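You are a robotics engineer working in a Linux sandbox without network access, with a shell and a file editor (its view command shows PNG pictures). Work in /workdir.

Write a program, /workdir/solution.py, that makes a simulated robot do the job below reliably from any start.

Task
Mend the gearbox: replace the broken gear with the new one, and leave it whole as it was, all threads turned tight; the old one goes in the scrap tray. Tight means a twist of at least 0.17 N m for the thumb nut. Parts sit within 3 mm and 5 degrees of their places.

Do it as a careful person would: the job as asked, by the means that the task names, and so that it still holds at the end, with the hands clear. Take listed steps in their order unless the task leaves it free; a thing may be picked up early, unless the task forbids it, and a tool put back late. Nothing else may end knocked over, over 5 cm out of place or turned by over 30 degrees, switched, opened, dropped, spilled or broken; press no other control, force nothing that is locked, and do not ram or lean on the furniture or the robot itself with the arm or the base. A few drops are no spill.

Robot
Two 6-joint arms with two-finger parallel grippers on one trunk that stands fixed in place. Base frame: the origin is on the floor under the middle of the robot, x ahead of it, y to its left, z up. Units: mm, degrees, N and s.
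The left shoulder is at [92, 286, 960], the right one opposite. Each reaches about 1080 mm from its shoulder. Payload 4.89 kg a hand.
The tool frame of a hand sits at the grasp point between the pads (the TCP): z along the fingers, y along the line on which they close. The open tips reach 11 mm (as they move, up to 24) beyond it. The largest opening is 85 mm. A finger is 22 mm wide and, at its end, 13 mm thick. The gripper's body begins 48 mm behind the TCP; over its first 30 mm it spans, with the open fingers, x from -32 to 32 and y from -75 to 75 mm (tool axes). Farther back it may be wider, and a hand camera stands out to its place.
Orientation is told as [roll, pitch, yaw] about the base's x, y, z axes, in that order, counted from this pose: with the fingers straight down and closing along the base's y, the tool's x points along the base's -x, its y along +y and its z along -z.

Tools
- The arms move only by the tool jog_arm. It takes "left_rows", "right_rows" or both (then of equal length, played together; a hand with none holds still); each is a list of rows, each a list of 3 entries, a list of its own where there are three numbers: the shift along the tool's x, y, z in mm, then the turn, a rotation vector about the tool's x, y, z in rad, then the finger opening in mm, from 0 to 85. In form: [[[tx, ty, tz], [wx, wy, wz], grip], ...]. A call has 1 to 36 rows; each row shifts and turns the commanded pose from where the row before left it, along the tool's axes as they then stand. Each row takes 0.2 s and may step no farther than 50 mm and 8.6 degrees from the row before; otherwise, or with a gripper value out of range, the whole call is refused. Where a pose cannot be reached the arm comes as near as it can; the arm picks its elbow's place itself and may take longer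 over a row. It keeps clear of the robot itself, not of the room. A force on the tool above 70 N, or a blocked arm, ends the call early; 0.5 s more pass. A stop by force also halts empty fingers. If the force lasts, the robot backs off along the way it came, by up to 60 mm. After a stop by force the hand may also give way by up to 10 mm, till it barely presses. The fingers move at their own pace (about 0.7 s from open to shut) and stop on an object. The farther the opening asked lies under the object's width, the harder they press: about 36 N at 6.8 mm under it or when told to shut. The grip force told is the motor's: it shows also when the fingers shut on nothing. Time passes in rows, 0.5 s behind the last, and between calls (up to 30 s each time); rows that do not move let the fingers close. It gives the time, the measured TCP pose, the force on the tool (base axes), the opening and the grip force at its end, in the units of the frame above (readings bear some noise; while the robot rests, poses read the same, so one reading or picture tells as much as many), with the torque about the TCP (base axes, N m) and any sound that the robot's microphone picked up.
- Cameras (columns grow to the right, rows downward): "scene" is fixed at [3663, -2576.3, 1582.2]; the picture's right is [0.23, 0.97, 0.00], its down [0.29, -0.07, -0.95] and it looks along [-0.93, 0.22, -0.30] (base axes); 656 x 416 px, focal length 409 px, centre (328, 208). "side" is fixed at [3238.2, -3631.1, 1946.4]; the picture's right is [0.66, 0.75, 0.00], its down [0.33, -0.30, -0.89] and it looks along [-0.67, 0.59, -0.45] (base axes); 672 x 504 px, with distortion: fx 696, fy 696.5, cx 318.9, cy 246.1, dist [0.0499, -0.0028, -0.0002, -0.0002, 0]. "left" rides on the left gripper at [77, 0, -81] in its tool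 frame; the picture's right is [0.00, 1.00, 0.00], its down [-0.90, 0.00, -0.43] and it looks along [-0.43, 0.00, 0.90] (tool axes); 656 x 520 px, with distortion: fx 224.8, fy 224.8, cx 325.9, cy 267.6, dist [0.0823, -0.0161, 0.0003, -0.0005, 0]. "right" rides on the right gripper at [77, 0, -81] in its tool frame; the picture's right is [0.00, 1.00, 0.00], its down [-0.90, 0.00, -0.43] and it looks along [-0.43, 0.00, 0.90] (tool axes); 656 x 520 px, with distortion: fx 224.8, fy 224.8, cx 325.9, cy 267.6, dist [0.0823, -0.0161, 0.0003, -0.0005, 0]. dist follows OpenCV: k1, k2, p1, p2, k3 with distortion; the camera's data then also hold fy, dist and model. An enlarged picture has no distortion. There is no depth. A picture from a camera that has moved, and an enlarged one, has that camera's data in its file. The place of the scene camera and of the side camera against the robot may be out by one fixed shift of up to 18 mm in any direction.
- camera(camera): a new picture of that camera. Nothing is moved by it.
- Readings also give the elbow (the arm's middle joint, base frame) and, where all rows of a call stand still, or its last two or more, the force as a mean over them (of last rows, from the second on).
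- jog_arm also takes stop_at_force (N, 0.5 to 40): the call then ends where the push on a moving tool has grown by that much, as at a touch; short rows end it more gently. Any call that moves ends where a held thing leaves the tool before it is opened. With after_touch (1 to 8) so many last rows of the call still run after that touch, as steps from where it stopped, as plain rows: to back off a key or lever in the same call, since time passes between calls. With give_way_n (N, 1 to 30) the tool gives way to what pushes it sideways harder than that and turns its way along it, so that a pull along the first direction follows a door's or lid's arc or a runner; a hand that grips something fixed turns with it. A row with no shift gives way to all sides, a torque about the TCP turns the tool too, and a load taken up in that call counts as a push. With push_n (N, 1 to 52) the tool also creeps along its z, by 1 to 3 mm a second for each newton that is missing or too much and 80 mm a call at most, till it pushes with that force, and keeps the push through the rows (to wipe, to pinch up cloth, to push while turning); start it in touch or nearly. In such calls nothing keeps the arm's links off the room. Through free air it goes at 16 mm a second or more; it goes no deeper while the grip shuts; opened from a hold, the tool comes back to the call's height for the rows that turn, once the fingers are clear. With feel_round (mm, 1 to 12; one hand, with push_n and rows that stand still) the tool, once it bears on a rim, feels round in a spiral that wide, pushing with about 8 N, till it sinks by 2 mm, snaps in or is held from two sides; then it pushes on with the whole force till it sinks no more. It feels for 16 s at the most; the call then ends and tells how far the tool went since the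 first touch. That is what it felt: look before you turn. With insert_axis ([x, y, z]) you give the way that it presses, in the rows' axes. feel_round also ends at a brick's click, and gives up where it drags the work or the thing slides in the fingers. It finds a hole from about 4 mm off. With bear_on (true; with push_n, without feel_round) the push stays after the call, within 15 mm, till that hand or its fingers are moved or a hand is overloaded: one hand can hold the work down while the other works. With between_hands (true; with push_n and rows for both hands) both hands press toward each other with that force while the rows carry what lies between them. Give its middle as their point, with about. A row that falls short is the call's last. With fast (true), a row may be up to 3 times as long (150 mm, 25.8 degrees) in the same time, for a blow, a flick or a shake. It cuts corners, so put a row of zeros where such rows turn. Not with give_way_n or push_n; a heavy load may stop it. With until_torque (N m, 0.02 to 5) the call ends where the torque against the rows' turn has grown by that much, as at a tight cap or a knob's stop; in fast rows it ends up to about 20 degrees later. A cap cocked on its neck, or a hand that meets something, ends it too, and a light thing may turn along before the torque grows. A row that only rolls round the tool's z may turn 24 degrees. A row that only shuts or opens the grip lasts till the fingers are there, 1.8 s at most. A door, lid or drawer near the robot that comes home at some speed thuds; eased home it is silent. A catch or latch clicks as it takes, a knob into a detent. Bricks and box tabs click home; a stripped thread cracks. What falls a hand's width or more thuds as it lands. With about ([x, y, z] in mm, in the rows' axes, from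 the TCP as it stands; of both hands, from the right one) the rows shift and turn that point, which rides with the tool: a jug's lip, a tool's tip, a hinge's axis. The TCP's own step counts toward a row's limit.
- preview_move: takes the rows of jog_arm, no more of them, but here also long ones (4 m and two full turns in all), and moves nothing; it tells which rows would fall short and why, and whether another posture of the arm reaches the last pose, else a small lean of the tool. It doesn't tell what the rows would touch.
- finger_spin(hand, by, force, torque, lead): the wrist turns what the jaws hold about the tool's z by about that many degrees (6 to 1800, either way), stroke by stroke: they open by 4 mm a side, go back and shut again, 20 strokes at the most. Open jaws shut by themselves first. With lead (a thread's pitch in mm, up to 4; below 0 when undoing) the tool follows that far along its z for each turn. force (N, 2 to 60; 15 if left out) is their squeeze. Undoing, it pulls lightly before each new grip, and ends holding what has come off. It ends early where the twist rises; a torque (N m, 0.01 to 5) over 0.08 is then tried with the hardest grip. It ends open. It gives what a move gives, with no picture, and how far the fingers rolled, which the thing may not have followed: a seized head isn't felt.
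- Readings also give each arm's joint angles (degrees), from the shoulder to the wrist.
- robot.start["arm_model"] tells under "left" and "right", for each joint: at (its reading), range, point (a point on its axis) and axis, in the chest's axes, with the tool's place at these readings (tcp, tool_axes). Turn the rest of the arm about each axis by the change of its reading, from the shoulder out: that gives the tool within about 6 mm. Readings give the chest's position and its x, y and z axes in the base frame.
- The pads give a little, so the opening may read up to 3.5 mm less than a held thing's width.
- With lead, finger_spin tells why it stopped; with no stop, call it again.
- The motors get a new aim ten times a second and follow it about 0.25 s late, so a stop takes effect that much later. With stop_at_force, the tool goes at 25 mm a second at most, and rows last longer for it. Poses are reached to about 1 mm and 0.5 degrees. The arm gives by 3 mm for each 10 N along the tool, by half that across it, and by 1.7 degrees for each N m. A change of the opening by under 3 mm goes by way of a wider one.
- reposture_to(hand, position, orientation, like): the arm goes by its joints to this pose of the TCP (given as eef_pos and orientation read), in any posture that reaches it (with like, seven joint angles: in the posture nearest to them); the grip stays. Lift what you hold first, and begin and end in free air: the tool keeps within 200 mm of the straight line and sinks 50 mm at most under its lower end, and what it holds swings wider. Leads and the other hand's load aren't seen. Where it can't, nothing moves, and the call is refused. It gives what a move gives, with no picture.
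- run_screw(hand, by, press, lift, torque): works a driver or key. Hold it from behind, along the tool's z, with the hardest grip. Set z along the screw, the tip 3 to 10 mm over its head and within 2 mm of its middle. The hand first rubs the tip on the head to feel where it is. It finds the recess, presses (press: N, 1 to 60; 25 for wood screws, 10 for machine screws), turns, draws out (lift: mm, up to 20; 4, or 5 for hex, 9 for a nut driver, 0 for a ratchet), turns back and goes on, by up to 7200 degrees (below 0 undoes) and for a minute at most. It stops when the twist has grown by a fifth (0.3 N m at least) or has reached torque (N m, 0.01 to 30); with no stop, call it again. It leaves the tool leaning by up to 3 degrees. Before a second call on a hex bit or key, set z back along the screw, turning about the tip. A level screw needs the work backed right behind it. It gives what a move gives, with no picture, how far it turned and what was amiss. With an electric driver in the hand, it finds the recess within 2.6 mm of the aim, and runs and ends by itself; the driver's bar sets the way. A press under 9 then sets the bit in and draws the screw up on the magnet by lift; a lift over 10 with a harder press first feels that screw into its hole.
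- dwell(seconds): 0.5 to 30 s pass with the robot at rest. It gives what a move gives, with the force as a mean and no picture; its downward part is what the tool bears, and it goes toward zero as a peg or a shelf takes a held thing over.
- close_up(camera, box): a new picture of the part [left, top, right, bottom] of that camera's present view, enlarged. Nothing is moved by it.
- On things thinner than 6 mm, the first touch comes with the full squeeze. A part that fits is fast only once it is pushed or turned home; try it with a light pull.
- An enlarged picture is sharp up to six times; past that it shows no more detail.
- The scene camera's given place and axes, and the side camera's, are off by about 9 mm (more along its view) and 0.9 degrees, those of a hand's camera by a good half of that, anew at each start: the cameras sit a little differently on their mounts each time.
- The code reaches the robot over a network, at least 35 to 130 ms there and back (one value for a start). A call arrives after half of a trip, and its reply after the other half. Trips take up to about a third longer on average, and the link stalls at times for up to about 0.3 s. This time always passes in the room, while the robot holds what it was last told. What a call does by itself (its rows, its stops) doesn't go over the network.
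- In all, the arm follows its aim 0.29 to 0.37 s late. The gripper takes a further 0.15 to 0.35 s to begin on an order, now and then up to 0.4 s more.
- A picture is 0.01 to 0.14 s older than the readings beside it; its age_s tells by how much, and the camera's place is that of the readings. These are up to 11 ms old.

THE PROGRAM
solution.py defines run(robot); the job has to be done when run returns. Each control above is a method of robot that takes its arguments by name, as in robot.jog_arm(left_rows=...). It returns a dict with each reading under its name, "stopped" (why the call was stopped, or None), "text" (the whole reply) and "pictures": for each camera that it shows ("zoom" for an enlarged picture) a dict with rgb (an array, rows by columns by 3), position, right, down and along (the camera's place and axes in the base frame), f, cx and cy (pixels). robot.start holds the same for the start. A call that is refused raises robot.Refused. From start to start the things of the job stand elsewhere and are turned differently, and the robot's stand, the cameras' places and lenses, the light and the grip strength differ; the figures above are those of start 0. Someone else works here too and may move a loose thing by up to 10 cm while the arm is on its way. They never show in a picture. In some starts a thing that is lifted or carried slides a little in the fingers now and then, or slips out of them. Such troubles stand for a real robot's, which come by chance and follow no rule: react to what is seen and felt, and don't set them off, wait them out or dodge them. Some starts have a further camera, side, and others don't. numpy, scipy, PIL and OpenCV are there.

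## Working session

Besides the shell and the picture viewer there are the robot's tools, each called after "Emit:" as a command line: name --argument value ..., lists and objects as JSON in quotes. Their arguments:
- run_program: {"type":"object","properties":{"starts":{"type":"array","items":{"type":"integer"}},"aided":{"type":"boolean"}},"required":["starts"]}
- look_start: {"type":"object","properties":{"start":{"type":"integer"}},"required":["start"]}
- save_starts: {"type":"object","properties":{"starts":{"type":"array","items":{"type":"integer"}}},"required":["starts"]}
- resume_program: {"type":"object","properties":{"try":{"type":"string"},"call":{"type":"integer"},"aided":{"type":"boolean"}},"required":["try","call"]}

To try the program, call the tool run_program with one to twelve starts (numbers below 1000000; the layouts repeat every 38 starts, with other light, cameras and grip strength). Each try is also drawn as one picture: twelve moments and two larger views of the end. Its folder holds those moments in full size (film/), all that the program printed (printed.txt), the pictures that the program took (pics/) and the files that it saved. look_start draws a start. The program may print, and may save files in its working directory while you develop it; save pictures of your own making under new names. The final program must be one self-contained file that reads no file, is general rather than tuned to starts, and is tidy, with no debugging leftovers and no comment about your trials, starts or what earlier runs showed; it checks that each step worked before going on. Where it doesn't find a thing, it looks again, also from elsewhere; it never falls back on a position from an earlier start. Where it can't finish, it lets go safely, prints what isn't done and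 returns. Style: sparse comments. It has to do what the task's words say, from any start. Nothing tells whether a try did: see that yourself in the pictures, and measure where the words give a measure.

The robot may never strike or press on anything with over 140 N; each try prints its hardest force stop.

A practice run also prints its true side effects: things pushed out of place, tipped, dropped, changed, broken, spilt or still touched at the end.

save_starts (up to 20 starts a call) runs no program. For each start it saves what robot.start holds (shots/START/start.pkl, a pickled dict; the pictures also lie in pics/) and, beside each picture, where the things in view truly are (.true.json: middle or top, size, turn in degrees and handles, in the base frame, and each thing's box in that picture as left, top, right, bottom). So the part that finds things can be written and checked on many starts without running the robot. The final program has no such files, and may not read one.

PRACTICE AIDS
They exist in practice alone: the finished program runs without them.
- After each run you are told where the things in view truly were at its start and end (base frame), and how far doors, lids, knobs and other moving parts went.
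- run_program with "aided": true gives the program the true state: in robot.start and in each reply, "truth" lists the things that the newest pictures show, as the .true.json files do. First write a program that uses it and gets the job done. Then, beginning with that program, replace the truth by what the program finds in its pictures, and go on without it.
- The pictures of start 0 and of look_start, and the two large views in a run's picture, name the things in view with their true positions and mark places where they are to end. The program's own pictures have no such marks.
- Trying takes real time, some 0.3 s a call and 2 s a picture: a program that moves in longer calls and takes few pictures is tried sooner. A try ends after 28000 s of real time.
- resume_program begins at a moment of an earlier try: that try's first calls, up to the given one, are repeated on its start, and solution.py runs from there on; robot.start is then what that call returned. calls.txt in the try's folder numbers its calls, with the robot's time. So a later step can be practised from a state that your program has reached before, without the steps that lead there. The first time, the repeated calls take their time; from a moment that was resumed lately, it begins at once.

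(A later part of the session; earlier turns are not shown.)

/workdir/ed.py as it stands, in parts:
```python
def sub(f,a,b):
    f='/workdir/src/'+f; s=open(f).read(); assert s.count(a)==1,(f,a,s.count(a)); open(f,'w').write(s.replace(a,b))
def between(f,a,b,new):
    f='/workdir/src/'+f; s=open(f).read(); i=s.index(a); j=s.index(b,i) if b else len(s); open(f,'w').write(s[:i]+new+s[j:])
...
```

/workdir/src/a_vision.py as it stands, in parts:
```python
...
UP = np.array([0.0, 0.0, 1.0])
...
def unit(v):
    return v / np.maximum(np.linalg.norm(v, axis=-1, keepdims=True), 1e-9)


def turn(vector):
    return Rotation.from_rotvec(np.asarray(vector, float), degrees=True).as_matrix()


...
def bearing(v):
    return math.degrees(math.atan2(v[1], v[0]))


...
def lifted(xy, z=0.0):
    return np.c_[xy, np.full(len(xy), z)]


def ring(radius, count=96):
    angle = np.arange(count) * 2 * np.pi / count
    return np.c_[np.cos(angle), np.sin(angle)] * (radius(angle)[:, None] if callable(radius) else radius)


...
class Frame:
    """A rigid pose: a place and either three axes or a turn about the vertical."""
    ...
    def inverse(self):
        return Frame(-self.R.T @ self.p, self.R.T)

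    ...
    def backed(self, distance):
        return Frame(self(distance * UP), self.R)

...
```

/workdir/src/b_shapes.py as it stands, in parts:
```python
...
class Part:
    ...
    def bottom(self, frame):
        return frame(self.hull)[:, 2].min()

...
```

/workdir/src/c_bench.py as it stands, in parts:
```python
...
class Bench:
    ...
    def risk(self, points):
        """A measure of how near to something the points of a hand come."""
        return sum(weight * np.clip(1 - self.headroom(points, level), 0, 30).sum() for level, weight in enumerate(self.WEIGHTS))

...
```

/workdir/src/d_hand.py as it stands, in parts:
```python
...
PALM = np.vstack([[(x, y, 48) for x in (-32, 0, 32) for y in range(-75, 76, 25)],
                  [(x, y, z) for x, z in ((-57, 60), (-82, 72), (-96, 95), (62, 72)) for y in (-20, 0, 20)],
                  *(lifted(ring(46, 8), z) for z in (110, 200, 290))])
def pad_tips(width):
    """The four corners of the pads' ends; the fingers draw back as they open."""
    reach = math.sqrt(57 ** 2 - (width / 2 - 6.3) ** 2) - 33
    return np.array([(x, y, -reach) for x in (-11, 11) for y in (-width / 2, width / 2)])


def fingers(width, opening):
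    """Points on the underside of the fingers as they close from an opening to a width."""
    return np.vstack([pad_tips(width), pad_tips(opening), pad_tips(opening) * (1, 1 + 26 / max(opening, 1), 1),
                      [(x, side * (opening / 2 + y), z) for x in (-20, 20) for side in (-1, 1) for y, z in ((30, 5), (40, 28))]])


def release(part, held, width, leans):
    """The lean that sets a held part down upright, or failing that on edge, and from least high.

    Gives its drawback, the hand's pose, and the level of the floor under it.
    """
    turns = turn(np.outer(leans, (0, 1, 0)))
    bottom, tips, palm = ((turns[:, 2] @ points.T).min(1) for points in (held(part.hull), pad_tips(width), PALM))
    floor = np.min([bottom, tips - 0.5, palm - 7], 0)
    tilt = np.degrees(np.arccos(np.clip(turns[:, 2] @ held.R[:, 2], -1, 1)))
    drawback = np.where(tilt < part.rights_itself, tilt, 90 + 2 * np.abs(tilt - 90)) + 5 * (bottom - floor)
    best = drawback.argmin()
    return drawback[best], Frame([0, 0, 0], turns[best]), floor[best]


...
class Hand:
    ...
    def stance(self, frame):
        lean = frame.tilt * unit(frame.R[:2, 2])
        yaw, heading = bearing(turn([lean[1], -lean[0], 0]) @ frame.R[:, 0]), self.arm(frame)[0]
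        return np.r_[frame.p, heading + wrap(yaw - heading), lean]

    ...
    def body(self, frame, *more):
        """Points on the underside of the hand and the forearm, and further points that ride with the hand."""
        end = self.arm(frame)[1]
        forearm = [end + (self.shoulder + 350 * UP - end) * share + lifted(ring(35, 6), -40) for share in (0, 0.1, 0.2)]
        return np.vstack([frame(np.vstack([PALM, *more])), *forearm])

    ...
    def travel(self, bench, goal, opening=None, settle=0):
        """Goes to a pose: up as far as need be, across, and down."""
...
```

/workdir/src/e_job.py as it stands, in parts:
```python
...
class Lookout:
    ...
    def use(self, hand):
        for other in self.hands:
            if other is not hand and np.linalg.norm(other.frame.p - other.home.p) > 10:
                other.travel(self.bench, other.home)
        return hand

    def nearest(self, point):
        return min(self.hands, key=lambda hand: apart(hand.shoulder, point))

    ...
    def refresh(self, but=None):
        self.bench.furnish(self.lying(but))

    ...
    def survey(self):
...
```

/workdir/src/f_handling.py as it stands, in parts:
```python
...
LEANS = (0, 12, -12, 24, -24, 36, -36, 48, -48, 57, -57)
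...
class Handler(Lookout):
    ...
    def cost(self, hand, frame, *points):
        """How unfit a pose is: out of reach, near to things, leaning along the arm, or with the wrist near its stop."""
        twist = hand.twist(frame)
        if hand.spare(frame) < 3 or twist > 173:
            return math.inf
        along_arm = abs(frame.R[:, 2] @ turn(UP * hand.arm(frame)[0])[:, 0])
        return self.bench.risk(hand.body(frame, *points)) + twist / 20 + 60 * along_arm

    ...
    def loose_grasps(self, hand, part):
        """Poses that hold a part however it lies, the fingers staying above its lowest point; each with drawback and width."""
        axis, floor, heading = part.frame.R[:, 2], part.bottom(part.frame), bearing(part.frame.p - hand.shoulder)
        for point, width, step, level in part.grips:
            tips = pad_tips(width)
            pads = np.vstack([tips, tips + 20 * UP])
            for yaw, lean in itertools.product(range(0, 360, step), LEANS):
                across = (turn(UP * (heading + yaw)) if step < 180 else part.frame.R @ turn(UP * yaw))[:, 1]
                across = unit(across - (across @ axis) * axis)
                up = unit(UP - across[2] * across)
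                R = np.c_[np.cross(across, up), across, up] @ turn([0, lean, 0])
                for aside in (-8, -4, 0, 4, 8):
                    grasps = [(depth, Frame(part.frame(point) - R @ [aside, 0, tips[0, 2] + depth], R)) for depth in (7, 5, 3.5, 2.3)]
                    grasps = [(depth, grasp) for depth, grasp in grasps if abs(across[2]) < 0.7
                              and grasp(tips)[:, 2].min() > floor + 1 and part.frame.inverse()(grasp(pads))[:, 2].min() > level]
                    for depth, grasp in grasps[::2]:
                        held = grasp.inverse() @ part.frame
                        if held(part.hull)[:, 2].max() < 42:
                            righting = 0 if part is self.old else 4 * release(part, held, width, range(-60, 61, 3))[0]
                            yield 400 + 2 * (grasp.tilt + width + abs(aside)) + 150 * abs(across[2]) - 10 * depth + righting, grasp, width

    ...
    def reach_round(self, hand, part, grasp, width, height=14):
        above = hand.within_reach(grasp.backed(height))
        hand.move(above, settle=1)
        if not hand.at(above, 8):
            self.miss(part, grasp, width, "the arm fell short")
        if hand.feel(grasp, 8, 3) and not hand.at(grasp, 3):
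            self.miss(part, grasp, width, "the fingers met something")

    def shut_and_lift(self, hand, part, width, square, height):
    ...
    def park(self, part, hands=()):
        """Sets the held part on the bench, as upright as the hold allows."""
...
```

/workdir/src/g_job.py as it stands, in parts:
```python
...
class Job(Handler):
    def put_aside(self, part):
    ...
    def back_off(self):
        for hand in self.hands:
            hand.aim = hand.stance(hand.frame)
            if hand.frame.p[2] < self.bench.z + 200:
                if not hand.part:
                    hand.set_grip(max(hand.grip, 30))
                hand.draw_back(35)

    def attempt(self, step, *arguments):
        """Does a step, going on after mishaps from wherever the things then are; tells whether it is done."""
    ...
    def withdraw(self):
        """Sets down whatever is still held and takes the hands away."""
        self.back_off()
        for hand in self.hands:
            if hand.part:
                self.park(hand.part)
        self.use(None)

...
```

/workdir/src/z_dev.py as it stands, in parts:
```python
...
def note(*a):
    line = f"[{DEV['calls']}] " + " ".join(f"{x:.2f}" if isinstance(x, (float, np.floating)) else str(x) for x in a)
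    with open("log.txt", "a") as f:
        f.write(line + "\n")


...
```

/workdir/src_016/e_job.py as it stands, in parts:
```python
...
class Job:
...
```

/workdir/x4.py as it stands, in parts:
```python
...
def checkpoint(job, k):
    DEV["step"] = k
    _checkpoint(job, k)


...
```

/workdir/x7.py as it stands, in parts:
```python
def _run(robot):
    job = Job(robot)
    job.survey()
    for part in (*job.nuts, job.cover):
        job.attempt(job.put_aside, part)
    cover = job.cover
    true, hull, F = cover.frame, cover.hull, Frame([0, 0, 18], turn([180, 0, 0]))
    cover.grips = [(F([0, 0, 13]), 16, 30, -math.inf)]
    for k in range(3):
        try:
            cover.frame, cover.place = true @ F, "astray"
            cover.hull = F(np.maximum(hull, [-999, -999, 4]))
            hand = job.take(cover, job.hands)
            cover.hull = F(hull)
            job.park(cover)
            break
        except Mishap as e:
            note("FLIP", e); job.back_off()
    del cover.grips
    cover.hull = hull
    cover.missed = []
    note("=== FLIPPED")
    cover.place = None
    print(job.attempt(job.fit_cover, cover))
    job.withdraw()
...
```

```bash
cd /workdir && cat src/c_bench.py; sed -n 95,216p src/b_shapes.py; cat lg.py
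```

```text
# ---- The bench

def bare_pixels(view, seeds):
    """The plain, uncoloured patches of a picture that hold many of the seeds, points on the bench."""
    slope = 0
    for name in ("light", "yellow"):
        smooth = cv2.GaussianBlur(view.channel(name), (0, 0), 0.7)
        slope = np.maximum(slope, np.hypot(*np.gradient(smooth)))
    plain = (slope < 0.022) & (np.abs(view.channel("yellow")) < 0.16) & (np.abs(view.channel("red")) < 0.13)
    labels, _ = ndimage.label(ndimage.binary_erosion(plain & (view.channel("dark") < 0.9), iterations=3, border_value=1))
    pixels = view.project(seeds)
    x, y = np.round(pixels[view.inside(pixels)]).astype(int).T
    names, counts = np.unique(labels[y, x][labels[y, x] > 0], return_counts=True)
    return ndimage.binary_dilation(np.isin(labels, names[counts >= 0.12 * counts.sum()]), iterations=4).astype(np.float32)


class Bench:
    """A map of the bench top: where it is bare, and how high things may stand on it."""
    CELL, CORNER, CELLS, TALLEST = 5.0, np.array([250.0, -750.0]), (230, 300), 290
    MARGINS, WEIGHTS = (0, 10, 20, 35), (12, 0.7, 0.12, 0.04)

    def __init__(self, box, views):
        self.z = box.p[2]
        self.points = lifted(np.indices(self.CELLS).reshape(2, -1).T * self.CELL + self.CORNER, self.z).reshape(*self.CELLS, 3)
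        seeds = box(lifted(spaced(oblong(140, 85, 40), 8)[0]))
        masks = [bare_pixels(view, seeds) for view in views]
        self.masks = masks  # dev
        heights = np.full(self.CELLS, float(self.TALLEST))
        for height in range(0, self.TALLEST, 10):
            unknown = heights == self.TALLEST
            votes = sum(view.sample(mask, view.project(self.points[unknown] + height * UP), 0) > 0.5
                        for view, mask in zip(views, masks))
            heights[unknown] = np.where(votes >= 2, height, self.TALLEST)
        labels, _ = ndimage.label(heights == 0)
        self.bare = labels == np.argmax(np.bincount(labels.ravel())[1:]) + 1
        outline = cv2.convexHull(np.argwhere(self.bare)[:, ::-1].astype(np.int32))
        self.top = cv2.fillConvexPoly(np.zeros(self.CELLS, np.uint8), outline, 1) > 0
        self.edge = ndimage.distance_transform_edt(self.top) * self.CELL
        tall = ((heights == self.TALLEST) & (self.edge > 15)).astype(np.uint8)
        tall = cv2.morphologyEx(tall, cv2.MORPH_CLOSE, disc(45 / self.CELL)) > 0
        heights *= self.edge > 15
        heights[tall] = self.TALLEST
        # The tall thing behind the work, the leaflet, leans away from it.
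        for depth in range(120, 0, -5):
            heights[tall & ~tall[self.cells(self.points - depth * box.R[:, 1])]] = 30 + 2.1 * depth
        gearbox = self.under(box(lifted(oblong(108, 55))))
        heights[gearbox], self.lasting = 0, tall | gearbox
        self.fixed = self.stamp(heights, [box(solid) for solid in (BASE, STAND, *WORKS)])
        self.furnish([])

    def cells(self, points):
        cells = np.round((np.asarray(points)[..., :2] - self.CORNER) / self.CELL).astype(int)
        return tuple(np.moveaxis(np.clip(cells, 0, np.array(self.CELLS) - 1), -1, 0))

    def under(self, solid):
        return paint(np.zeros(self.CELLS, np.uint8), (solid[:, 1::-1] - self.CORNER[::-1]) / self.CELL, 1) > 0

    def stamp(self, heights, solids):
        for solid in solids:
            heights = np.maximum(heights, self.under(solid) * (solid[:, 2].max() - self.z))
        return heights

    def forget(self, part):
        """Takes a loose thing out of the fixed map."""
        self.fixed[self.under(part.surroundings(part.frame, 16)) & ~self.lasting] = 0

    def furnish(self, parts):
        """Brings the loose parts into the map as they lie now."""
        loose = self.stamp(np.zeros(self.CELLS), [part.frame(solid) for part in parts for solid in part.solids])
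        self.heights = [cv2.dilate(np.maximum(self.fixed, loose), disc(margin / self.CELL)) for margin in self.MARGINS]
        self.room = ndimage.distance_transform_edt(self.bare & (loose == 0)) * self.CELL

    def headroom(self, points, level=2):
        return points[..., 2] - self.z - self.heights[level][self.cells(points)]

    def risk(self, points):
        """A measure of how near to something the points of a hand come."""
        return sum(weight * np.clip(1 - self.headroom(points, level), 0, 30).sum() for level, weight in enumerate(self.WEIGHTS))

    def confirm_bare(self, view, points):
        """Checks a patch of the bench in a new picture, and notes it if something lies there now."""
        points = points[~view.veil(points)]
        yellow, red, dark = (view.sample(view.channel(name), view.project(points), 0) for name in ("yellow", "red", "dark"))
        taken = points[(np.abs(yellow) > 0.25) | (red > 0.3) | (dark > 1.15)]
        if len(taken) <= 2:
            return True
        self.bare[self.cells(taken)] = False
        return False
    plain_face, boss_face = 0, 6


class BrokenGear(Gear):
    name, colours, area, likeness = "broken gear", ("dull", "brass"), (300, 2100), 0.35
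    solids = [prism(ring(21, 20), 0, 6), Gear.solids[1]]


class Tray(Part):
    name, colours, area = "scrap tray", ("red",), (3000, 16000)
    rim, middle, period, floor, likeness = oblong(60, 50, 10), 14, 180, 4, 0.45
    shape = Shape([Outline(rim, 8, 27, "red", 2.0)])
    solids = [prism(rim, 0, floor), *(prism(oblong(*half), 0, 28, at) for side in (-1, 1)
                                      for half, at in (((2, 48), (58 * side, 0)), ((58, 2), (0, 48 * side))))]

    def holds(self, point):
        return bool((np.abs(self.frame.inverse()(point) - 14 * UP) < (56, 46, 18)).all())


def blobs(view, colour, without=(), shade=0.8):
    """The middles and sizes, in pixels, of the compact patches of a colour that lie outside some convex bodies."""
    mask = view.mask(colour, shade=shade)
    for solid in without:
        paint(mask, view.project(solid), 0)
    _, _, stats, centres = cv2.connectedComponentsWithStats(mask)
    return [(centre, area) for centre, (_, _, *sides, area) in zip(centres[1:], stats[1:]) if area >= max(6, max(sides) ** 2 / 6)]


def fallen_poses(views, unclear, part, places):
    """The likely poses, with their scores, of a part whose middle lies at one of the places."""
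    support, votes = [], []
    for view, veil in zip(views, unclear):
        scale, usable = 1 / math.sqrt(view.pixel_area(places.mean(0))), 1 - veil * part.confusable
        core = cv2.morphologyEx(view.mask(part.colours[0], shade=part.shade) * usable, cv2.MORPH_OPEN, disc(1.2 * scale))
        support.append(view.sample(cv2.GaussianBlur(core * 1.0, (0, 0), 5 * scale), view.project(places), 0) * ~view.veil(places))
        mask = cv2.morphologyEx(view.mask(*part.colours) * usable, cv2.MORPH_OPEN, disc(part.speck * scale))
        mask = cv2.morphologyEx(mask, cv2.MORPH_CLOSE, disc(part.notch * scale))
        # A coloured thing may stand in front of the part, so it counts less against it than the bench does.
        votes.append(np.where(mask, 1.0, (veil - 1.0) * (1 - 0.65 * view.mask("coloured"))))
    strength, found = np.sqrt(support).sum(0) * (np.median(support, 0) > 0.2), []
    for _ in range(3):
        if not strength.any():
            break
        anchor = places[strength.argmax()]
        note("anchor", part.name, anchor, np.array(support)[:, strength.argmax()])  # dev
        strength[np.linalg.norm(places - anchor, axis=1) < 1.6 * part.radius] = 0
        silhouettes = [Silhouette(view, vote, part, anchor) for view, vote in zip(views, votes)]
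        poses = [(frame, score * (1 + 0.1 * np.mean([part.way_up(view, frame) for view in views])))
                 for frame, score in match_silhouettes(silhouettes, part, anchor)]
        show_silhouettes(silhouettes, poses, _)  # dev
        found += [(frame, score) for frame, score in poses
                  if agreement(silhouettes, frame) > 0.66 and part.bottom(frame) > places[:, 2].min() - 13]
    return found


def box_likeness(view, knob):
    """How well two dark nuts and a blue plate surround a knob, and the turn at which they do."""
    yaws = np.arange(0, 180, 2.0)
    way = lifted(ring(1.0, 180)[:90])[:, None]

    def values(channel, places, z):
        x, y = np.array(places, float).T[:, None, :, None]
        return view.sample(view.channel(channel), view.project(knob + x * way + y * np.cross(UP, way) + z * UP), 0)

    dark = np.minimum(*(values("dark", ring(7.5, 8) + (x, 0), 2).mean(1) for x in (-STUD, STUD)))
    blue = np.clip(values("blue", [(x, y) for x in (-50, -22, 22, 50) for y in (-19, 19)], -7), 0, 0.3).mean(1)
    score = np.clip(dark - 0.4, 0, 1.2) * np.clip(10 * blue, 0, 1)
    best = int(np.argmax(ndimage.uniform_filter1d(score, 5, mode="wrap")))
    return score[best], yaws[best]


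def find_gearbox(views):
    """Triangulates the blue knob that has a thumb nut on either side."""
    sights = [(view, view.ray(pixel), area) for view in views for pixel, area in blobs(view, "blue")]
    best, found = 0.35, None
    for k, (one, a, area_a) in enumerate(sights):
        for two, b, area_b in sights[:k]:
            if one is two or a @ b > math.cos(math.radians(20)):
                continue
            s, t = np.linalg.lstsq(np.c_[a, -b], two.camera.p - one.camera.p, rcond=None)[0]
            p, q = one.camera.p + s * a, two.camera.p + t * b
            areas = area_a * one.pixel_area(p), area_b * two.pixel_area(q)
            if min(s, t) < 80 or np.linalg.norm(p - q) > 25 or min(areas) < 60 or max(areas) > 700:
                continue
            (score_a, yaw_a), (score_b, yaw_b) = box_likeness(one, p), box_likeness(two, q)
            if min(score_a, score_b) > best and abs(wrap(yaw_a - yaw_b, 180)) < 12:
                best = min(score_a, score_b)
                found = Frame((p + q) / 2 - KNOB, yaw_a + wrap(yaw_b - yaw_a, 180) / 2)
    return found


def calibrate(views, box):
    """Finds the gearbox's pose and the cameras' mounting errors together; gives the pose and the views that agree."""
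    fits = {0: [], 180: []}
    for view in views:
        knob = box(KNOB)
        spots = [view.at_height(pixel, knob[2]) for pixel, area in blobs(view, "blue") if area * view.pixel_area(knob) > 60]
        spot = min(spots, key=lambda p: apart(p, knob), default=knob)
        for half_turn, found in fits.items():
            found.append((view, *fit(view, GEARBOX, Frame(spot - KNOB, box.yaw + half_turn), [2, 2, 6, 0.7, 0.7, 2.5])))
    half_turn = max(fits, key=lambda k: sum(share for _, _, share in fits[k]))
    box = Frame(box.p, box.yaw + half_turn)
    matches = [Matches(view, GEARBOX, frame, 2.5) for view, frame, share in fits[half_turn] if share > 0.55]
    if not matches:
        return box, []
    lenses = list({id(view.lens): view.lens for view in views}.values())

    def placed(x):
        for k, lens in enumerate(lenses):
            lens.error = x[4 + 6 * k:10 + 6 * k].copy()
        return box.nudged(np.r_[x[:3], 0, 0, x[3]])

    def residuals(x):
        frame = placed(x)
        return np.concatenate([m.residuals(frame) for m in matches])

    spread = np.r_[30, 30, 30, 10, np.tile([4, 4, 4, 0.5, 0.5, 0.5], len(lenses))]
    x = np.r_[np.zeros(4), np.concatenate([lens.error for lens in lenses])]
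    for scale in (30, 4, 1):
        x = solve(residuals, x, spread, scale)
    frame = placed(x)
    return frame, [m.view for m in matches if m.share(frame) > 0.5]
import sys,re
run=sys.argv[1]; lo=int(sys.argv[2]) if len(sys.argv)>2 else 0; hi=int(sys.argv[3]) if len(sys.argv)>3 else 10**9
mode=sys.argv[4] if len(sys.argv)>4 else 'n'
for l in open(f'runs/{run}/log.txt'):
    m=re.match(r'\[(\d+)\]',l); k=int(m.group(1)) if m else lo
    if not lo<=k<=hi: continue
    call=l.split(']',1)[-1].startswith('    ')
    if call and ('close_up' in l or ' camera ' in l): continue
    if call and mode=='n' and not ('finger_spin' in l or "['" in l): continue
    l=re.sub(r'\s+',' ',l).replace("'",'').replace('_rows','').replace('jog_arm ','').replace('stop_at_force','saf')
    if mode!='f': l=re.sub(r' M\[[^\]]*\]','',l)
    print(l[:420])
```

View /workdir/runs/042_start96/film/10_577s.png

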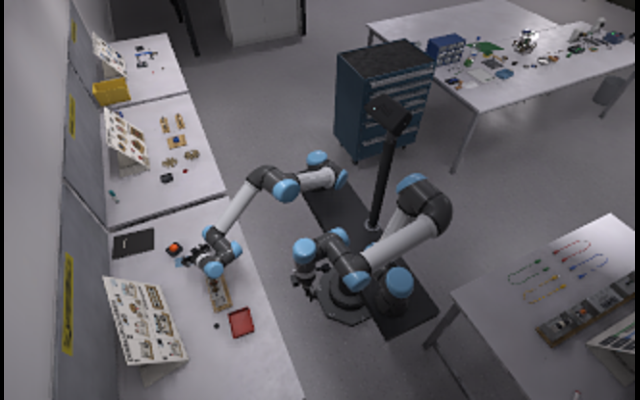

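```bash
cd /workdir && cat runs/042_start96/truth.txt | cut -c1-260 | head -40; cat src/z_dev.py | head -70
```

```text
[31] new gear [782.0, -145.0, 747.0] -97.0 0; gear cover [790.0, 0.0, 860.0] -90.0 0; thumb nut [790.0, 68.0, 862.0] -90.0 0; thumb nut [790.0, -68.0, 862.0] -90.0 0; broken gear [790.0, 0.0, 842.0] -90.0 0; scrap tray [729.0, 199.0, 754.0] -94.0 0
[32] new gear [782.0, -145.0, 747.0] -97.0 0; gear cover [790.0, 0.0, 860.0] -90.0 0; thumb nut [790.0, 68.0, 862.0] -90.0 0; thumb nut [790.0, -68.0, 862.0] -90.0 0; broken gear [790.0, 0.0, 842.0] -90.0 0; scrap tray [729.0, 199.0, 754.0] -94.0 0
[35] new gear [782.0, -145.0, 747.0] -97.0 0; gear cover [790.0, 0.0, 860.0] -90.0 0; thumb nut [790.0, 68.0, 862.0] -90.0 0; thumb nut [790.0, -68.0, 862.0] -90.0 0; broken gear [790.0, 0.0, 842.0] -90.0 0; scrap tray [729.0, 199.0, 754.0] -94.0 0
[38] new gear [782.0, -145.0, 747.0] -97.0 0; gear cover [790.0, 0.0, 860.0] -90.0 0; thumb nut [790.0, 68.0, 862.0] -90.0 0; thumb nut [790.0, -68.0, 862.0] -90.0 0; broken gear [790.0, 0.0, 842.0] -90.0 0
[50] new gear [782.0, -145.0, 747.0] -97.0 0; gear cover [790.0, 0.0, 860.0] -90.0 0; thumb nut [835.0, 165.0, 801.0] -45.0 0; thumb nut [790.0, -68.0, 862.0] -90.0 0; broken gear [790.0, 0.0, 842.0] -90.0 0; scrap tray [729.0, 199.0, 754.0] -94.0 0
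[51] new gear [782.0, -145.0, 747.0] -97.0 0; gear cover [790.0, 0.0, 860.0] -90.0 0; thumb nut [835.0, 165.0, 801.0] -45.0 0; thumb nut [790.0, -68.0, 862.0] -90.0 0; broken gear [790.0, 0.0, 842.0] -90.0 0; scrap tray [729.0, 199.0, 754.0] -94.0 0
[67] new gear [782.0, -145.0, 747.0] -97.0 0; gear cover [790.0, 0.0, 860.0] -90.0 0; thumb nut [837.0, 165.0, 746.0] -60.0 0; thumb nut [746.0, -209.0, 805.0] -105.0 1; broken gear [790.0, 0.0, 842.0] -90.0 0; scrap tray [729.0, 199.0, 754.0] -94.0 0
[68] new gear [782.0, -145.0, 747.0] -97.0 0; gear cover [790.0, 0.0, 860.0] -90.0 0; thumb nut [837.0, 165.0, 746.0] -60.0 0; thumb nut [746.0, -209.0, 805.0] -105.0 1; broken gear [790.0, 0.0, 842.0] -90.0 0; scrap tray [729.0, 199.0, 754.0] -94.0 0
[81] new gear [782.0, -145.0, 747.0] -97.0 0; gear cover [671.0, 15.0, 807.0] -90.0 0; thumb nut [837.0, 165.0, 746.0] -60.0 0; thumb nut [747.0, -209.0, 746.0] -90.0 0; broken gear [790.0, 0.0, 842.0] -90.0 0; scrap tray [729.0, 199.0, 754.0] -94.0 0
[82] new gear [782.0, -145.0, 747.0] -97.0 0; gear cover [671.0, 15.0, 807.0] -90.0 0; thumb nut [837.0, 165.0, 746.0] -60.0 0; thumb nut [747.0, -209.0, 746.0] -90.0 0; broken gear [790.0, 0.0, 842.0] -90.0 0; scrap tray [729.0, 199.0, 754.0] -94.0 0
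[96] new gear [782.0, -145.0, 747.0] -97.0 0; gear cover [864.0, -240.0, 872.0] -1.0 108; thumb nut [837.0, 165.0, 746.0] -60.0 0; thumb nut [747.0, -209.0, 746.0] -90.0 0; broken gear [790.0, 0.0, 842.0] -90.0 0
[108] new gear [782.0, -145.0, 747.0] -97.0 0; gear cover [875.0, -233.0, 751.0] -11.0 141; thumb nut [837.0, 165.0, 746.0] -60.0 0; thumb nut [747.0, -209.0, 746.0] -90.0 0; broken gear [790.0, 0.0, 842.0] -90.0 0
[110] new gear [782.0, -145.0, 747.0] -97.0 0; gear cover [875.0, -233.0, 751.0] -11.0 141; thumb nut [837.0, 165.0, 746.0] -60.0 0; thumb nut [747.0, -209.0, 746.0] -90.0 0; broken gear [790.0, 0.0, 842.0] -90.0 0
[112] new gear [782.0, -145.0, 747.0] -97.0 0; gear cover [875.0, -233.0, 751.0] -11.0 141; thumb nut [837.0, 165.0, 746.0] -60.0 0; thumb nut [747.0, -209.0, 746.0] -90.0 0; broken gear [790.0, 0.0, 842.0] -90.0 0; scrap tray [729.0, 199.0, 754.0] -94.0 0
[114] new gear [782.0, -145.0, 747.0] -97.0 0; gear cover [875.0, -233.0, 751.0] -11.0 141; thumb nut [837.0, 165.0, 746.0] -60.0 0; thumb nut [747.0, -209.0, 746.0] -90.0 0; broken gear [790.0, 0.0, 842.0] -90.0 0


import pickle, time, traceback
np.set_printoptions(suppress=True, precision=2, linewidth=200)
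LOG = []
DEV = dict(calls=0, shown=0, t=0.0, robot=None)


def note(*a):
    line = f"[{DEV['calls']}] " + " ".join(f"{x:.2f}" if isinstance(x, (float, np.floating)) else str(x) for x in a)
    with open("log.txt", "a") as f:
        f.write(line + "\n")


def show(view, shape, frame, m):
    im = view.rgb[..., ::-1].copy()
    for pts, col in ((view.project(frame(m.points)), (0, 255, 0)), (m.pixels[m.weight > 0.3], (0, 0, 255))):
        for u in pts:
            if np.all(np.abs(u) < 5000):
                cv2.circle(im, tuple(np.round(u * 8).astype(int)), 6, col, -1, cv2.LINE_AA, 3)
    im = im[::-1, ::-1].copy()
    cv2.putText(im, f"{m.share(frame):.2f}", (5, im.shape[0] - 8), 0, 0.7, (0, 255, 255), 2)
    DEV["shown"] += 1
    if shape is not GEARBOX or m.share(frame) < 0.6:
        cv2.imwrite(f"fit_{DEV['calls']:03d}_{DEV['shown']:03d}.jpg", im)


def show_silhouettes(sils, found, k):
    rows = []
    for frame, score in sorted(found, key=lambda f: -f[1])[:2]:
        tiles, agree = [], float(agreement(sils, frame))
        for s in sils:
            im = np.stack([s.view.sample(s.view.rgb[..., c].astype(np.float32), s.spots, 0).reshape(s.SIZE, -1) for c in (2, 1, 0)], -1)
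            im = (255 * (im / 255) ** 0.7).astype(np.uint8)
            vt = np.repeat((127 + 100 * s.votes).astype(np.uint8)[..., None], 3, -1)
            cs, _ = cv2.findContours(s.draw(frame), cv2.RETR_EXTERNAL, cv2.CHAIN_APPROX_NONE)
            for t in (im, vt):
                t = np.ascontiguousarray(t); cv2.drawContours(t, cs, -1, (0, 255, 0) if t is im else (0, 0, 255), 1); tiles.append(t)
        im = np.hstack(tiles)
        cv2.putText(im, f"{frame.tilt:.0f} {score:.0f} {agree:.2f}", (3, 12), 0, 0.45, (0, 255, 255), 1)
        note("silhouette", frame.p, frame.tilt, score, agree)
        rows.append(im)
    cv2.imwrite(f"sil_{DEV['calls']:03d}{'abc'[k]}.jpg", np.vstack(rows))


def keep_examined(job, part, views, places):
    pics = [dict(rgb=cv2.imencode(".png", v.rgb)[1], position=v.given.p, right=v.given.R[:, 0], down=v.given.R[:, 1], along=v.given.R[:, 2],
                 f=v.f[0], fy=v.f[1], cx=v.centre[0] + .5, cy=v.centre[1] + .5, dist=v.dist) for v in views]
    bench = copy.copy(job.bench); bench.points = None; bench.heights = bench.heights[:1]; bench.room = bench.edge = bench.fixed = None
    state = dict((a, b) for a, b in job.__dict__.items() if a not in ("robot", "hands")); state["bench"] = bench
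    with open(f"exam_{DEV['calls']:03d}.pkl", "wb") as f:
        Saver(f).dump(dict(job=state, part=part, pics=pics, lenses=[v.lens for v in views], places=places.astype(np.float32)))


def dump_map(job, views):
    b = job.bench
    im = cv2.applyColorMap((b.heights[0] * 0.85).astype(np.uint8), cv2.COLORMAP_JET)
    im[b.bare] = 255
    im[~b.top] = 60
    cv2.imwrite("map.png", cv2.resize(im[::-1, ::-1], None, fx=2, fy=2, interpolation=cv2.INTER_NEAREST))
    ims = [cv2.resize((v.rgb[..., ::-1] * (1 - 0.5 * m[..., None] * np.array([1, 0, 1]))).astype(np.uint8)[::-1, ::-1], (328, 260)) for v, m in zip(views, b.masks)]
    cv2.imwrite("masks.jpg", np.vstack([np.hstack(ims[:4]), np.hstack(ims[-4:])]))
    del b.masks


def checkpoint(job, k):
    note("=== STEP", k)
    hands = [dict((a, b) for a, b in h.__dict__.items() if a not in ("robot", "first")) for h in job.hands]
    firsts = [dict(rgb=h.first.rgb, position=h.first.given.p, right=h.first.given.R[:, 0], down=h.first.given.R[:, 1], along=h.first.given.R[:, 2],
                   f=h.first.f[0], fy=h.first.f[1], cx=h.first.centre[0] + .5, cy=h.first.centre[1] + .5, dist=h.first.dist) for h in job.hands]
```

```bash
cd /workdir && sed -n 1,96p src/b_shapes.py; cat reg.py | head -50; sed -n 70,135p src/z_dev.py
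```

```text
# ---- The gearbox and its parts

STUD, PINION = 68.0, 36.5
GEAR_SEAT, COVER_SEAT, NUT_SEAT = 94.6, 111.0, 115.0
PIN_TOP, STUD_TOP, BOX_TOP = 110.0, 126.0, 129.0
THREAD, PITCH, SNUG, TIGHT = 6.3, 1.0, 0.3, 0.17
TOOTH, PINION_TOOTH = 360 / 14, 360 / 10
KNOB = np.array([0, 0, COVER_SEAT + 11.5])
BOX_CORNERS = np.vstack([lifted(oblong(105, 50)), lifted(oblong(84, 30), BOX_TOP)])
BASE, STAND, PLATE = prism(oblong(102, 47), 0, 8, (0, -2.5)), prism(oblong(81, 29), 8, 94), lifted(oblong(80, 28), 94)
MOTORS = [prism(ring(15, 16), 14, 88, (x, 0)) for x in (-PINION, PINION)]
WORKS = [prism(ring(radius, 16), 94, high, (side * x, 0)) for side in (-1, 1)
         for x, radius, high in ((STUD, 7, STUD_TOP), (PINION, 18.5, 101), (PINION, 9, PIN_TOP), (0, 4, PIN_TOP))]


def gear_shape(teeth, root, tip):
    flank = [(root - 0.12, 2.0), (tip - 3.0, 2.0), (tip, 0.8)]
    tooth = np.array([(x, -y) for x, y in flank] + flank[::-1])
    rim = np.vstack([tooth @ turn(UP * 360 * k / teeth)[:2, :2].T for k in range(teeth)])
    return Shape([Outline(rim, 6, 6, "brass", 0.8), Outline(ring(2.75), 15, 15, "dark", 0.6)], [(0, 0, 8.3, None, 6.5, 14.9)])


def nut_outline(x=0.0, z=0.0):
    return Outline(ring(lambda a: 11.88 + 0.5 * np.cos(12 * a)), z + 3.8, z + 13, "dark", 0.7, (x, 0))


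def cover_outlines(z=0.0):
    return [Outline(oblong(79.9, 23.9), z + 1, z + 3.9, "blue", 2.0), Outline(ring(7.5), z + 4, z + 17.7, "blue", 1.0)]


SMALL_GEAR = gear_shape(10, 11.25, 17.55)
GEARBOX = Shape([Outline(oblong(99.75, 44.8, 1.0), 0, 8.2, "yellow", 2.5, (0, -2.5)), *cover_outlines(COVER_SEAT),
                 *(nut_outline(x, NUT_SEAT) for x in (-STUD, STUD))],
                [(0, 0, 81, 29, 88, 94), (0, 0, 80, 24, 112.5, 114), (0, 0, 7, None, 116, 128),
                 *((x, 0, 11.3, None, 120, 127) for x in (-STUD, STUD))])


class Part:
    """A loose thing. Its place is "box", "hand", "bench" (upright on it), "tray", "astray", or None while unknown.

    Held squarely it is width wide, with the hand grip_height over its underside. Astray it is taken by one of its
    grips: a point between the pads, the width there, the steps round its axis, and the level the fingers stay above.
    Let go at a tilt under rights_itself, it falls upright.
    """
    likeness, shade, speck, notch, confusable, rights_itself = 0.6, 0.8, 2, 2, True, 75

    def __init__(self, seat, place="box"):
        self.seat, self.frame, self.place, self.missed, self.fell = seat, seat, place, [], False
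        self.footprint = np.vstack([lifted(spaced(self.rim * share, 6)[0]) for share in (1, 0.7, 0.4, 0.15)])
        self.hull = np.vstack([*self.solids, self.footprint + self.solids[0][0, 2] * UP])
        self.radius = np.linalg.norm(self.rim, axis=1).max()

    def surroundings(self, frame, margin):
        """Points that bound the part, with a margin all round."""
        rim = frame(self.footprint + margin * unit(self.footprint))
        return np.vstack([rim, rim + 2 * self.middle * UP])

    def bottom(self, frame):
        return frame(self.hull)[:, 2].min()

    def way_up(self, view, frame):
        """From -1 to 1: whether a picture shows the boss round the bore, or the plain face, just where the pose has it."""
        facing = unit(frame.inverse()(view.camera.p))[2] * np.sign(self.boss_face - self.plain_face)
        rings = np.array([lifted(ring(radius, 24), self.boss_face if facing > 0 else self.plain_face) for radius in (6.2, 7.7, 9.2)])
        roughness = np.abs(np.diff(view.sample(view.channel("light"), view.project(frame(rings)), 0), axis=0)).mean()
        return np.clip(roughness / 0.06 - 1, -1, 1) * np.sign(facing) * (abs(facing) > 0.35)


class Nut(Part):
    name, colours, area = "thumb nut", ("black",), (230, 1000)
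    shape, rim, middle, period = Shape([nut_outline()]), ring(12.5), 8.4, 30
    solids = [prism(ring(12, 16), 3.8, 13), prism(ring(7.5, 12), 0, 3.8)]
    width, grip_height, grips = 24.5, 26.5, [((0, 0, 8.4), 24.5, 30, -math.inf)]
    rights_itself, plain_face, boss_face = 45, 13, 3.8


class Cover(Part):
    name, colours, area, shade, confusable = "cover", ("blue", "tinted"), (90, 500), 0.55, False
    shape, rim, middle, period = Shape(cover_outlines(), [(0, 0, 7, None, 5, 17)]), oblong(80, 24), 11.5, 180
    solids = [prism(oblong(80, 24)[4::9], 0, 4), prism(ring(7.5, 12), 4, 18)]
    width, grip_height = 16, 29
    grips = [((0, 0, 13), 16, 30, 5), *(((x, 0, 2), 48, 180, -math.inf) for x in (-45, 45))]

    def way_up(self, view, frame):
        return 2 * view.sample(view.mask("blue") * 1.0, view.project(frame(lifted(ring(3, 8), 12))), 0.5).mean() - 1


class Gear(Part):
    name, colours, area, speck, notch = "new gear", ("brass", "dull"), (200, 1900), 0.6, 5.7
    shape, rim, middle, period = gear_shape(14, 17.25, 23.55), ring(23.5), 5, TOOTH
    solids = [prism(ring(22, 20), 0, 6), prism(ring(8, 12), 6, 15)]
    width, grip_height, grips = 16, 31.2, [((0, 0, 12), 16, 30, 7), ((0, 0, 3), 46, 30, -math.inf)]
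    plain_face, boss_face = 0, 6

"""regression of fallen_poses on saved exams that have truth; prints one line per exam"""
from ex import *
from multiprocessing import Pool
os.makedirs('v/ex',exist_ok=True)
S['note']=lambda *a: None; S['show_silhouettes']=lambda *a: None
def one(f):
    try:
        job,part,views,places=load(f)
        if not views or (KIND and part.name not in KIND): return None
        known=[p.frame.p for p in job.lying(part) if type(p) is type(part)]
        T=[t for t in truth(f,part) if np.linalg.norm(places-np.array(t[0]),axis=1).min()<10 and all(S['apart'](t[0],k)>8 for k in known)]
        found=sorted(S['fallen_poses'](views,[job.unclear(v,part) for v in views],part,places),key=lambda x:-x[1])
    except Exception as e: return f'{f[5:-4]} ERR {e!r}'[:100]
    h={'thumb nut':6.5,'cover':9}.get(part.name,7.5)
    if found and T:
        e=found[0][0]([0,0,h])-T[0][0]; ok=np.linalg.norm(e)<3.5 and abs(found[0][0].tilt-T[0][2])<12
    else: ok=not found and not T
    out=' | '.join(f"{(fr([0,0,h])-T[0][0]).round(1) if T else fr.p.round()} t{fr.tilt:.0f} s{sc:.0f}" for fr,sc in found[:2])
    return f"{'ok ' if ok else 'BAD'} {f[5:-4]} {part.name} {[t[2] for t in T]} {out}"
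KIND=sys.argv[1].split(',') if sys.argv[1:] else None
fs=[f for f in sorted(glob.glob('runs/*/exam_*.pkl')) if os.path.exists(os.path.dirname(f)+'/truth.txt')]
with Pool(4) as p:
    for r in p.imap(one,fs):
        if r: print(r,flush=True)
                   f=h.first.f[0], fy=h.first.f[1], cx=h.first.centre[0] + .5, cy=h.first.centre[1] + .5, dist=h.first.dist) for h in job.hands]
    state = dict(job=dict((a, b) for a, b in job.__dict__.items() if a not in ("robot", "hands")), hands=hands, firsts=firsts, calls=DEV["calls"], k=k)
    with open(f"state{k}.pkl", "wb") as f:
        Saver(f).dump(state)


class Saver(pickle.Pickler):
    def persistent_id(self, o):
        if isinstance(o, type) and globals().get(o.__name__) is o and o.__name__ in ("Frame", "Lens", "Nut", "Cover", "Gear", "BrokenGear", "Tray", "Bench", "View"):
            return o.__name__


class Loader(pickle.Unpickler):
    def persistent_load(self, n):
        return globals()[n]


def restore(robot, data):
    import io
    state = Loader(io.BytesIO(data)).load()
    job = Job.__new__(Job)
    job.__dict__.update(state["job"]); job.robot = robot; job.hands = []
    for d, pic in zip(state["hands"], state["firsts"]):
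        h = Hand.__new__(Hand); h.__dict__.update(d); h.robot = robot; h.first = View(pic, h.lens); job.hands.append(h)
    DEV["calls"] = state["calls"]
    return job, state["k"]


class Recorder:
    def __init__(self, robot):
        self.__dict__["inner"] = robot

    def __getattr__(self, name):
        f = getattr(self.inner, name)
        if name in ("start", "Refused"):
            return f

        def call(**k):
            DEV["calls"] += 1
            o = f(**k)
            sides = [s for s in ("left", "right") if s + "_rows" in k or k.get("hand") == s]
            opt = {a: (len(b) if a.endswith("_rows") else b) for a, b in k.items()}
            txt = " ".join(f"{s[0]} {o[s + '_eef_pos']} {o[s + '_orientation']} F{o[s + '_ft_force']} M{o[s + '_moment']} w{o[s + '_gripper_width']} g{o[s + '_grip_force']}" for s in sides)
            if name == "finger_spin" and not DEV.get("keys"): DEV["keys"] = 1; note("keys", list(o))
            extra = [l for l in o["text"].split("\n") if not l.startswith(("left_", "right_", "time_s", "chest", "left joints", "right joints"))] if sides else ""
            note("   ", o.get("time_s", ""), name, opt, txt, extra or "")
            if name in ("camera", "close_up") and o.get("truth") and DEV["calls"] > 30:
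              try:
                T = o["truth"]; T = T.get("things", T) if isinstance(T, dict) else T
                with open("truth.txt", "a") as out:
                    out.write(f"[{DEV['calls']}] " + "; ".join(f"{t['name']} {t.get('centre')} {t.get('yaw')} {t.get('tilt')}" for t in T if t["name"] in ("thumb nut", "gear cover", "new gear", "broken gear", "scrap tray")) + "\n")
              except Exception as e:
                note("truth?", str(o["truth"])[:300])
            return o
        return call


_run = run


def run(robot):
    try:
        _run(Recorder(robot))
    except Exception:
        print(traceback.format_exc()[-150:])
        note(traceback.format_exc())
```

```bash
cd /workdir && for s in 89 97; do echo == $s; grep -v "^\[[0-9]*\]     " runs/042_start$s/log.txt | sed -n '/FLIPPED/,$p' | grep -E "examined|grasp|parking|MISHAP|seat" | cut -c1-220; done; grep -n "def unit" -A4 src/a_vision.py; grep -n "def ring" -A8 src/a_vision.py;  grep -n "def lifted" -A4 src/a_vision.py; grep -n "class Frame" -A50 src/a_vision.py; cat ed.py build.py
```

```text
== 89
[107] examined cover astray [884.63 372.2  746.16] axis [ 0.01  0.01 -1.  ] 179.20 180.06 sunk 0.10
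[107] grasp cover left [827.63 372.02 762.85 179.84 -57.    -0.32] cost 884.15 spare 295.86 48 False
[113] parking cover [685.24   6.36 858.68  90.3    0.31 -60.  ] 634.04 tilt 63.58 fall 0.00
[127] examined cover bench [687.33  12.75 751.06] axis [-0.01  0.    1.  ] 0.51 -88.36 sunk 0.29
[127] grasp cover right [687.33  12.75 768.56   1.64   0.     0.  ] cost -27.21 spare 164.80 16 True
[130] grasp cover right [696.46 -47.96 768.56   1.28   0.     0.  ] cost -27.43 spare 190.01 16 True
[144] seat cover [ 0.39 -0.34 -0.12] 0.26 0.25 0.99
== 97
[105] examined cover astray [821.4  259.71 746.91] axis [-0.01  0.02 -1.  ] 178.63 -167.26 sunk 0
[105] grasp cover right [767.41 247.07 766.28  12.17 -46.61 -11.52] cost 823.38 spare 71.33 48 False
[112] parking cover [ 669.89 -154.57  865.69  -90.18   -0.19  -60.  ] 450.20 tilt 71.59 fall 0.00
[126] examined cover bench [ 672.24 -159.7   750.91] axis [-0.01 -0.    1.  ] 0.54 -89.70 sunk 1.45
[126] grasp cover right [ 672.24 -159.7   768.41    0.3     0.      0.  ] cost -28.02 spare 263.06 16 True
[140] seat cover [ 0.59 -0.5  -0.07] 0.43 0.11 0.94
25:def unit(v):
26-    return v / np.maximum(np.linalg.norm(v, axis=-1, keepdims=True), 1e-9)
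27-
28-
29-def turn(vector):
49:def ring(radius, count=96):
50-    angle = np.arange(count) * 2 * np.pi / count
51-    return np.c_[np.cos(angle), np.sin(angle)] * (radius(angle)[:, None] if callable(radius) else radius)
52-
53-
54-def oblong(half_x, half_y, corner=0.5):
55-    arc = ring(corner, 32)
56-    return np.vstack([arc.take(range(8 * k, 8 * k + 9), 0, mode="wrap") + np.multiply(sign, [half_x - corner, half_y - corner])
57-                      for k, sign in enumerate([(1, 1), (-1, 1), (-1, -1), (1, -1)])])
45:def lifted(xy, z=0.0):
46-    return np.c_[xy, np.full(len(xy), z)]
47-
48-
49-def ring(radius, count=96):
83:class Frame:
84-    """A rigid pose: a place and either three axes or a turn about the vertical."""
85-
86-    def __init__(self, p, R=0.0):
87-        self.p = np.array(p, float)
88-        self.R = turn(UP * R) if np.isscalar(R) else R
89-
90-    def __call__(self, points):
91-        return np.asarray(points, float) @ self.R.T + self.p
92-
93-    def __matmul__(self, other):
94-        return Frame(self(other.p), self.R @ other.R)
95-
96-    def inverse(self):
97-        return Frame(-self.R.T @ self.p, self.R.T)
98-
99-    def nudged(self, change):
100-        return self @ Frame(change[:3], turn(change[3:6]))
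101-
102-    def raised(self, height):
103-        return Frame(self.p + height * UP, self.R)
104-
105-    def backed(self, distance):
106-        return Frame(self(distance * UP), self.R)
107-
108-    @property
109-    def yaw(self):
110-        return bearing(self.R[:, 0])
111-
112-    @property
113-    def tilt(self):
114-        return math.degrees(math.acos(np.clip(self.R[2, 2], -1, 1)))
115-
116-
117-# ---- Pictures
118-
119-class Lens:
120-    """What is learnt about one hand camera: its mounting error and its colour cast."""
121-
122-    def __init__(self):
123-        self.error = np.zeros(6)
124-        self.white = np.ones(3)
125-
126-
127-class View:
128-    """A picture with its geometry and its colour channels."""
129-
130-    def __init__(self, picture, lens):
131-        self.lens = lens
132-        self.rgb = np.asarray(picture["rgb"])
133-        self.size = np.array(self.rgb.shape[1::-1])
def sub(f,a,b):
    f='/workdir/src/'+f; s=open(f).read(); assert s.count(a)==1,(f,a,s.count(a)); open(f,'w').write(s.replace(a,b))
def between(f,a,b,new):
    f='/workdir/src/'+f; s=open(f).read(); i=s.index(a); j=s.index(b,i) if b else len(s); open(f,'w').write(s[:i]+new+s[j:])
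A,B,C,D,E,F,G,Z='a_vision.py','b_shapes.py','c_bench.py','d_hand.py','e_job.py','f_handling.py','g_job.py','z_dev.py'
import sys,glob,re
final='final' in sys.argv
s=''.join(open(f).read() for f in sorted(glob.glob('src/[a-y]_*.py')))
if final: s=''.join(l for l in s.splitlines(True) if not l.rstrip().endswith('# dev'))
else: s+=open('src/z_dev.py').read()
for a in sys.argv[1:]:
    if a.endswith('.py'): s+=open(a).read()
open('solution.py','w').write(s); compile(s,'solution.py','exec'); print(len(s.splitlines()),'lines')
```

```bash
cd /workdir && cp -r src src_042 && python - <<'EOF'
from ed import *
sub(B,'''    grips: a point between the pads, the width there, the steps round its axis, and the level the fingers stay above.
    Let go at a tilt under rights_itself, it falls upright.''','''    grips: a point between the pads, the width there, the line on which they close (None: any across its axis), and
    the level the fingers stay above. Let go at a tilt under rights_itself, it falls upright.''')
sub(B,"[((0, 0, 8.4), 24.5, 30, -math.inf)]","[((0, 0, 8.4), 24.5, None, -math.inf)]")
sub(B,"    grips = [((0, 0, 13), 16, 30, 5), *(((x, 0, 2), 48, 180, -math.inf) for x in (-45, 45))]",
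"""    grips = [((0, 0, 13), 16, None, 5), *(((x, 0, 2), 48, (0, 1, 0), -math.inf) for x in (-45, 45)),
             *(((0, y, 2), 4, (0, 0, 1), -math.inf) for y in (-20, 20))]""")
sub(B,"[((0, 0, 12), 16, 30, 7), ((0, 0, 3), 46, 30, -math.inf)]","[((0, 0, 12), 16, None, 7), ((0, 0, 3), 46, None, -math.inf)]")
between(F,"        axis, floor, heading = part.frame.R[:, 2]","                up = unit(UP - across[2] * across)",
'''        axis, floor = part.frame.R[:, 2], part.bottom(part.frame)
        around = Frame([0, 0, 0], bearing(part.frame.p - hand.shoulder))(lifted(ring(1, 12)))
        for point, width, line, level in part.grips:
            tips = pad_tips(width)
            pads = np.vstack([tips, tips + 20 * UP])
            lines = np.outer((1, -1), part.frame.R @ line) if line else unit(around - np.outer(around @ axis, axis))
            for across, lean in itertools.product(lines[np.abs(lines[:, 2]) < 0.85], LEANS):
''')
sub(F,'''                    grasps = [(depth, grasp) for depth, grasp in grasps if abs(across[2]) < 0.7
                              and grasp(tips)[:, 2].min() > floor + 1 and part.frame.inverse()(grasp(pads))[:, 2].min() > level]''',
'''                    grasps = [(depth, grasp) for depth, grasp in grasps
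                              if grasp(tips)[:, 2].min() > floor + 1 and part.frame.inverse()(grasp(pads))[:, 2].min() > level]''')
sub(D,"    turns = turn(np.outer(leans, (0, 1, 0)))","    turns = turn(np.outer(leans, (1, 0, 0) if abs(held.R[1, 2]) > 0.7 else (0, 1, 0)))")
sub(F,'''        return self.bench.risk(hand.body(frame, *points)) + twist / 20 + 60 * along_arm''',
'''        way_back = [PALM + distance * UP for distance in (30, 60) if frame.tilt > 15]
        return self.bench.risk(hand.body(frame, *points, *way_back)) + twist / 20 + 60 * along_arm''')
sub(F,'"""How unfit a pose is: out of reach, near to things, leaning along the arm, or with the wrist near its stop."""',
 '"""How unfit a pose is: out of reach, near to things there or on the way back, leaning along the arm, or twisted."""')
EOF
cat > x8.py <<'EOF'


def _run(robot):
    """leave the cover on knob and long edge, then have it fitted"""
    job = Job(robot)
    job.survey()
    for part in (*job.nuts, job.cover):
        job.attempt(job.put_aside, part)
    cover = job.cover
    checkpoint(job, 3)
    true, hull, F = cover.frame, cover.hull, Frame([0, 0, 18], turn([180, 0, 0]))
    hand = job.nearest(true.p)
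    done = False
    for k in range(4):
        try:
            # take the knob with the hand leaning across the plate, lean the other way and let go
            opts = []
            job.refresh(cover)
            for h in job.hands:
                for yaw in (90, -90):
                    for lean in (57, -57):
                        R = true.R @ turn(UP * yaw) @ turn([0, lean, 0])
                        g = Frame(true([0, 0, 14.5]) - R @ [8 * np.sign(lean), 0, pad_tips(16)[0, 2] + 4], R)
                        opts.append((job.cost(h, g, fingers(16, 32)) + 500 * (g(pad_tips(16))[:, 2].min() < true.p[2] + 4.5), h, g, lean))
            job.refresh()
            c, hand, g, lean = min(opts, key=lambda o: o[0])
            note("flip grasp", c, hand.side, hand.stance(g), g(pad_tips(16))[:, 2].min() - true.p[2])
            job.use(hand)
            hand.travel(job.bench, g.backed(60), 32)
            job.reach_round(hand, cover, g, 16, 28)
            job.shut_and_lift(hand, cover, 16, False, 10)
            note("held tilt", hand.held.tilt)
            orig = Hand.resting
            Hand.resting = lambda s, leans=None: orig(s, [-np.sign(lean) * 60])
            job.park(cover)
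            Hand.resting = orig
            break
        except Mishap as e:
            note("FLIP", e); job.back_off()
            job.put_aside(cover); true = cover.frame
    cover.missed = []
    note("=== FLIPPED")
    cover.place = None
    checkpoint(job, 5)
    print(job.attempt(job.fit_cover, cover))
    job.withdraw()
_print = print
def print(*a):
    if not str(a[0]).startswith("Mishap"): _print(*a)
EOF
python build.py x8.py; grep -n "def turn" -A4 src/a_vision.py; grep -h "grasp cover\|parking cover" runs/042_start96/log.txt runs/042_start89/log.txt | cut -c1-200
```

```text
1798 lines
29:def turn(vector):
30-    return Rotation.from_rotvec(np.asarray(vector, float), degrees=True).as_matrix()
31-
32-
33-def wrap(angle, period=360.0):
[72] grasp cover left [789.59   0.42 879.44  -0.15   0.     0.  ] cost -26.91 spare 68.48 16 True
[79] parking cover [670.27  15.   768.88   0.2    0.     0.  ] 455.30 tilt 0.20 fall -0.00
[86] grasp cover right [664.62  20.12 769.75 125.5  -27.87  39.08] cost 739.44 spare 157.26 16 False
[93] parking cover [ 855.34 -217.49  814.79  -66.84  -23.6    55.16] 649.01 tilt 72.00 fall 0.00
[73] grasp cover right [840.44 -50.06 879.56  -0.02   0.     0.  ] cost -27.53 spare 46.65 16 True
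[79] parking cover [730.26 -30.   768.8    0.1    0.     0.  ] 467.90 tilt 0.00 fall 0.00
[86] grasp cover left [ 726.87  -36.63  769.86 -123.89  -26.76  -39.85] cost 739.67 spare 97.76 16 False
[93] parking cover [869.86 322.78 812.96  65.38 -24.99 -54.55] 689.46 tilt 72.20 fall -0.00
[107] grasp cover left [827.63 372.02 762.85 179.84 -57.    -0.32] cost 884.15 spare 295.86 48 False
[113] parking cover [685.24   6.36 858.68  90.3    0.31 -60.  ] 634.04 tilt 63.58 fall 0.00
[127] grasp cover right [687.33  12.75 768.56   1.64   0.     0.  ] cost -27.21 spare 164.80 16 True
[130] grasp cover right [696.46 -47.96 768.56   1.28   0.     0.  ] cost -27.43 spare 190.01 16 True
```

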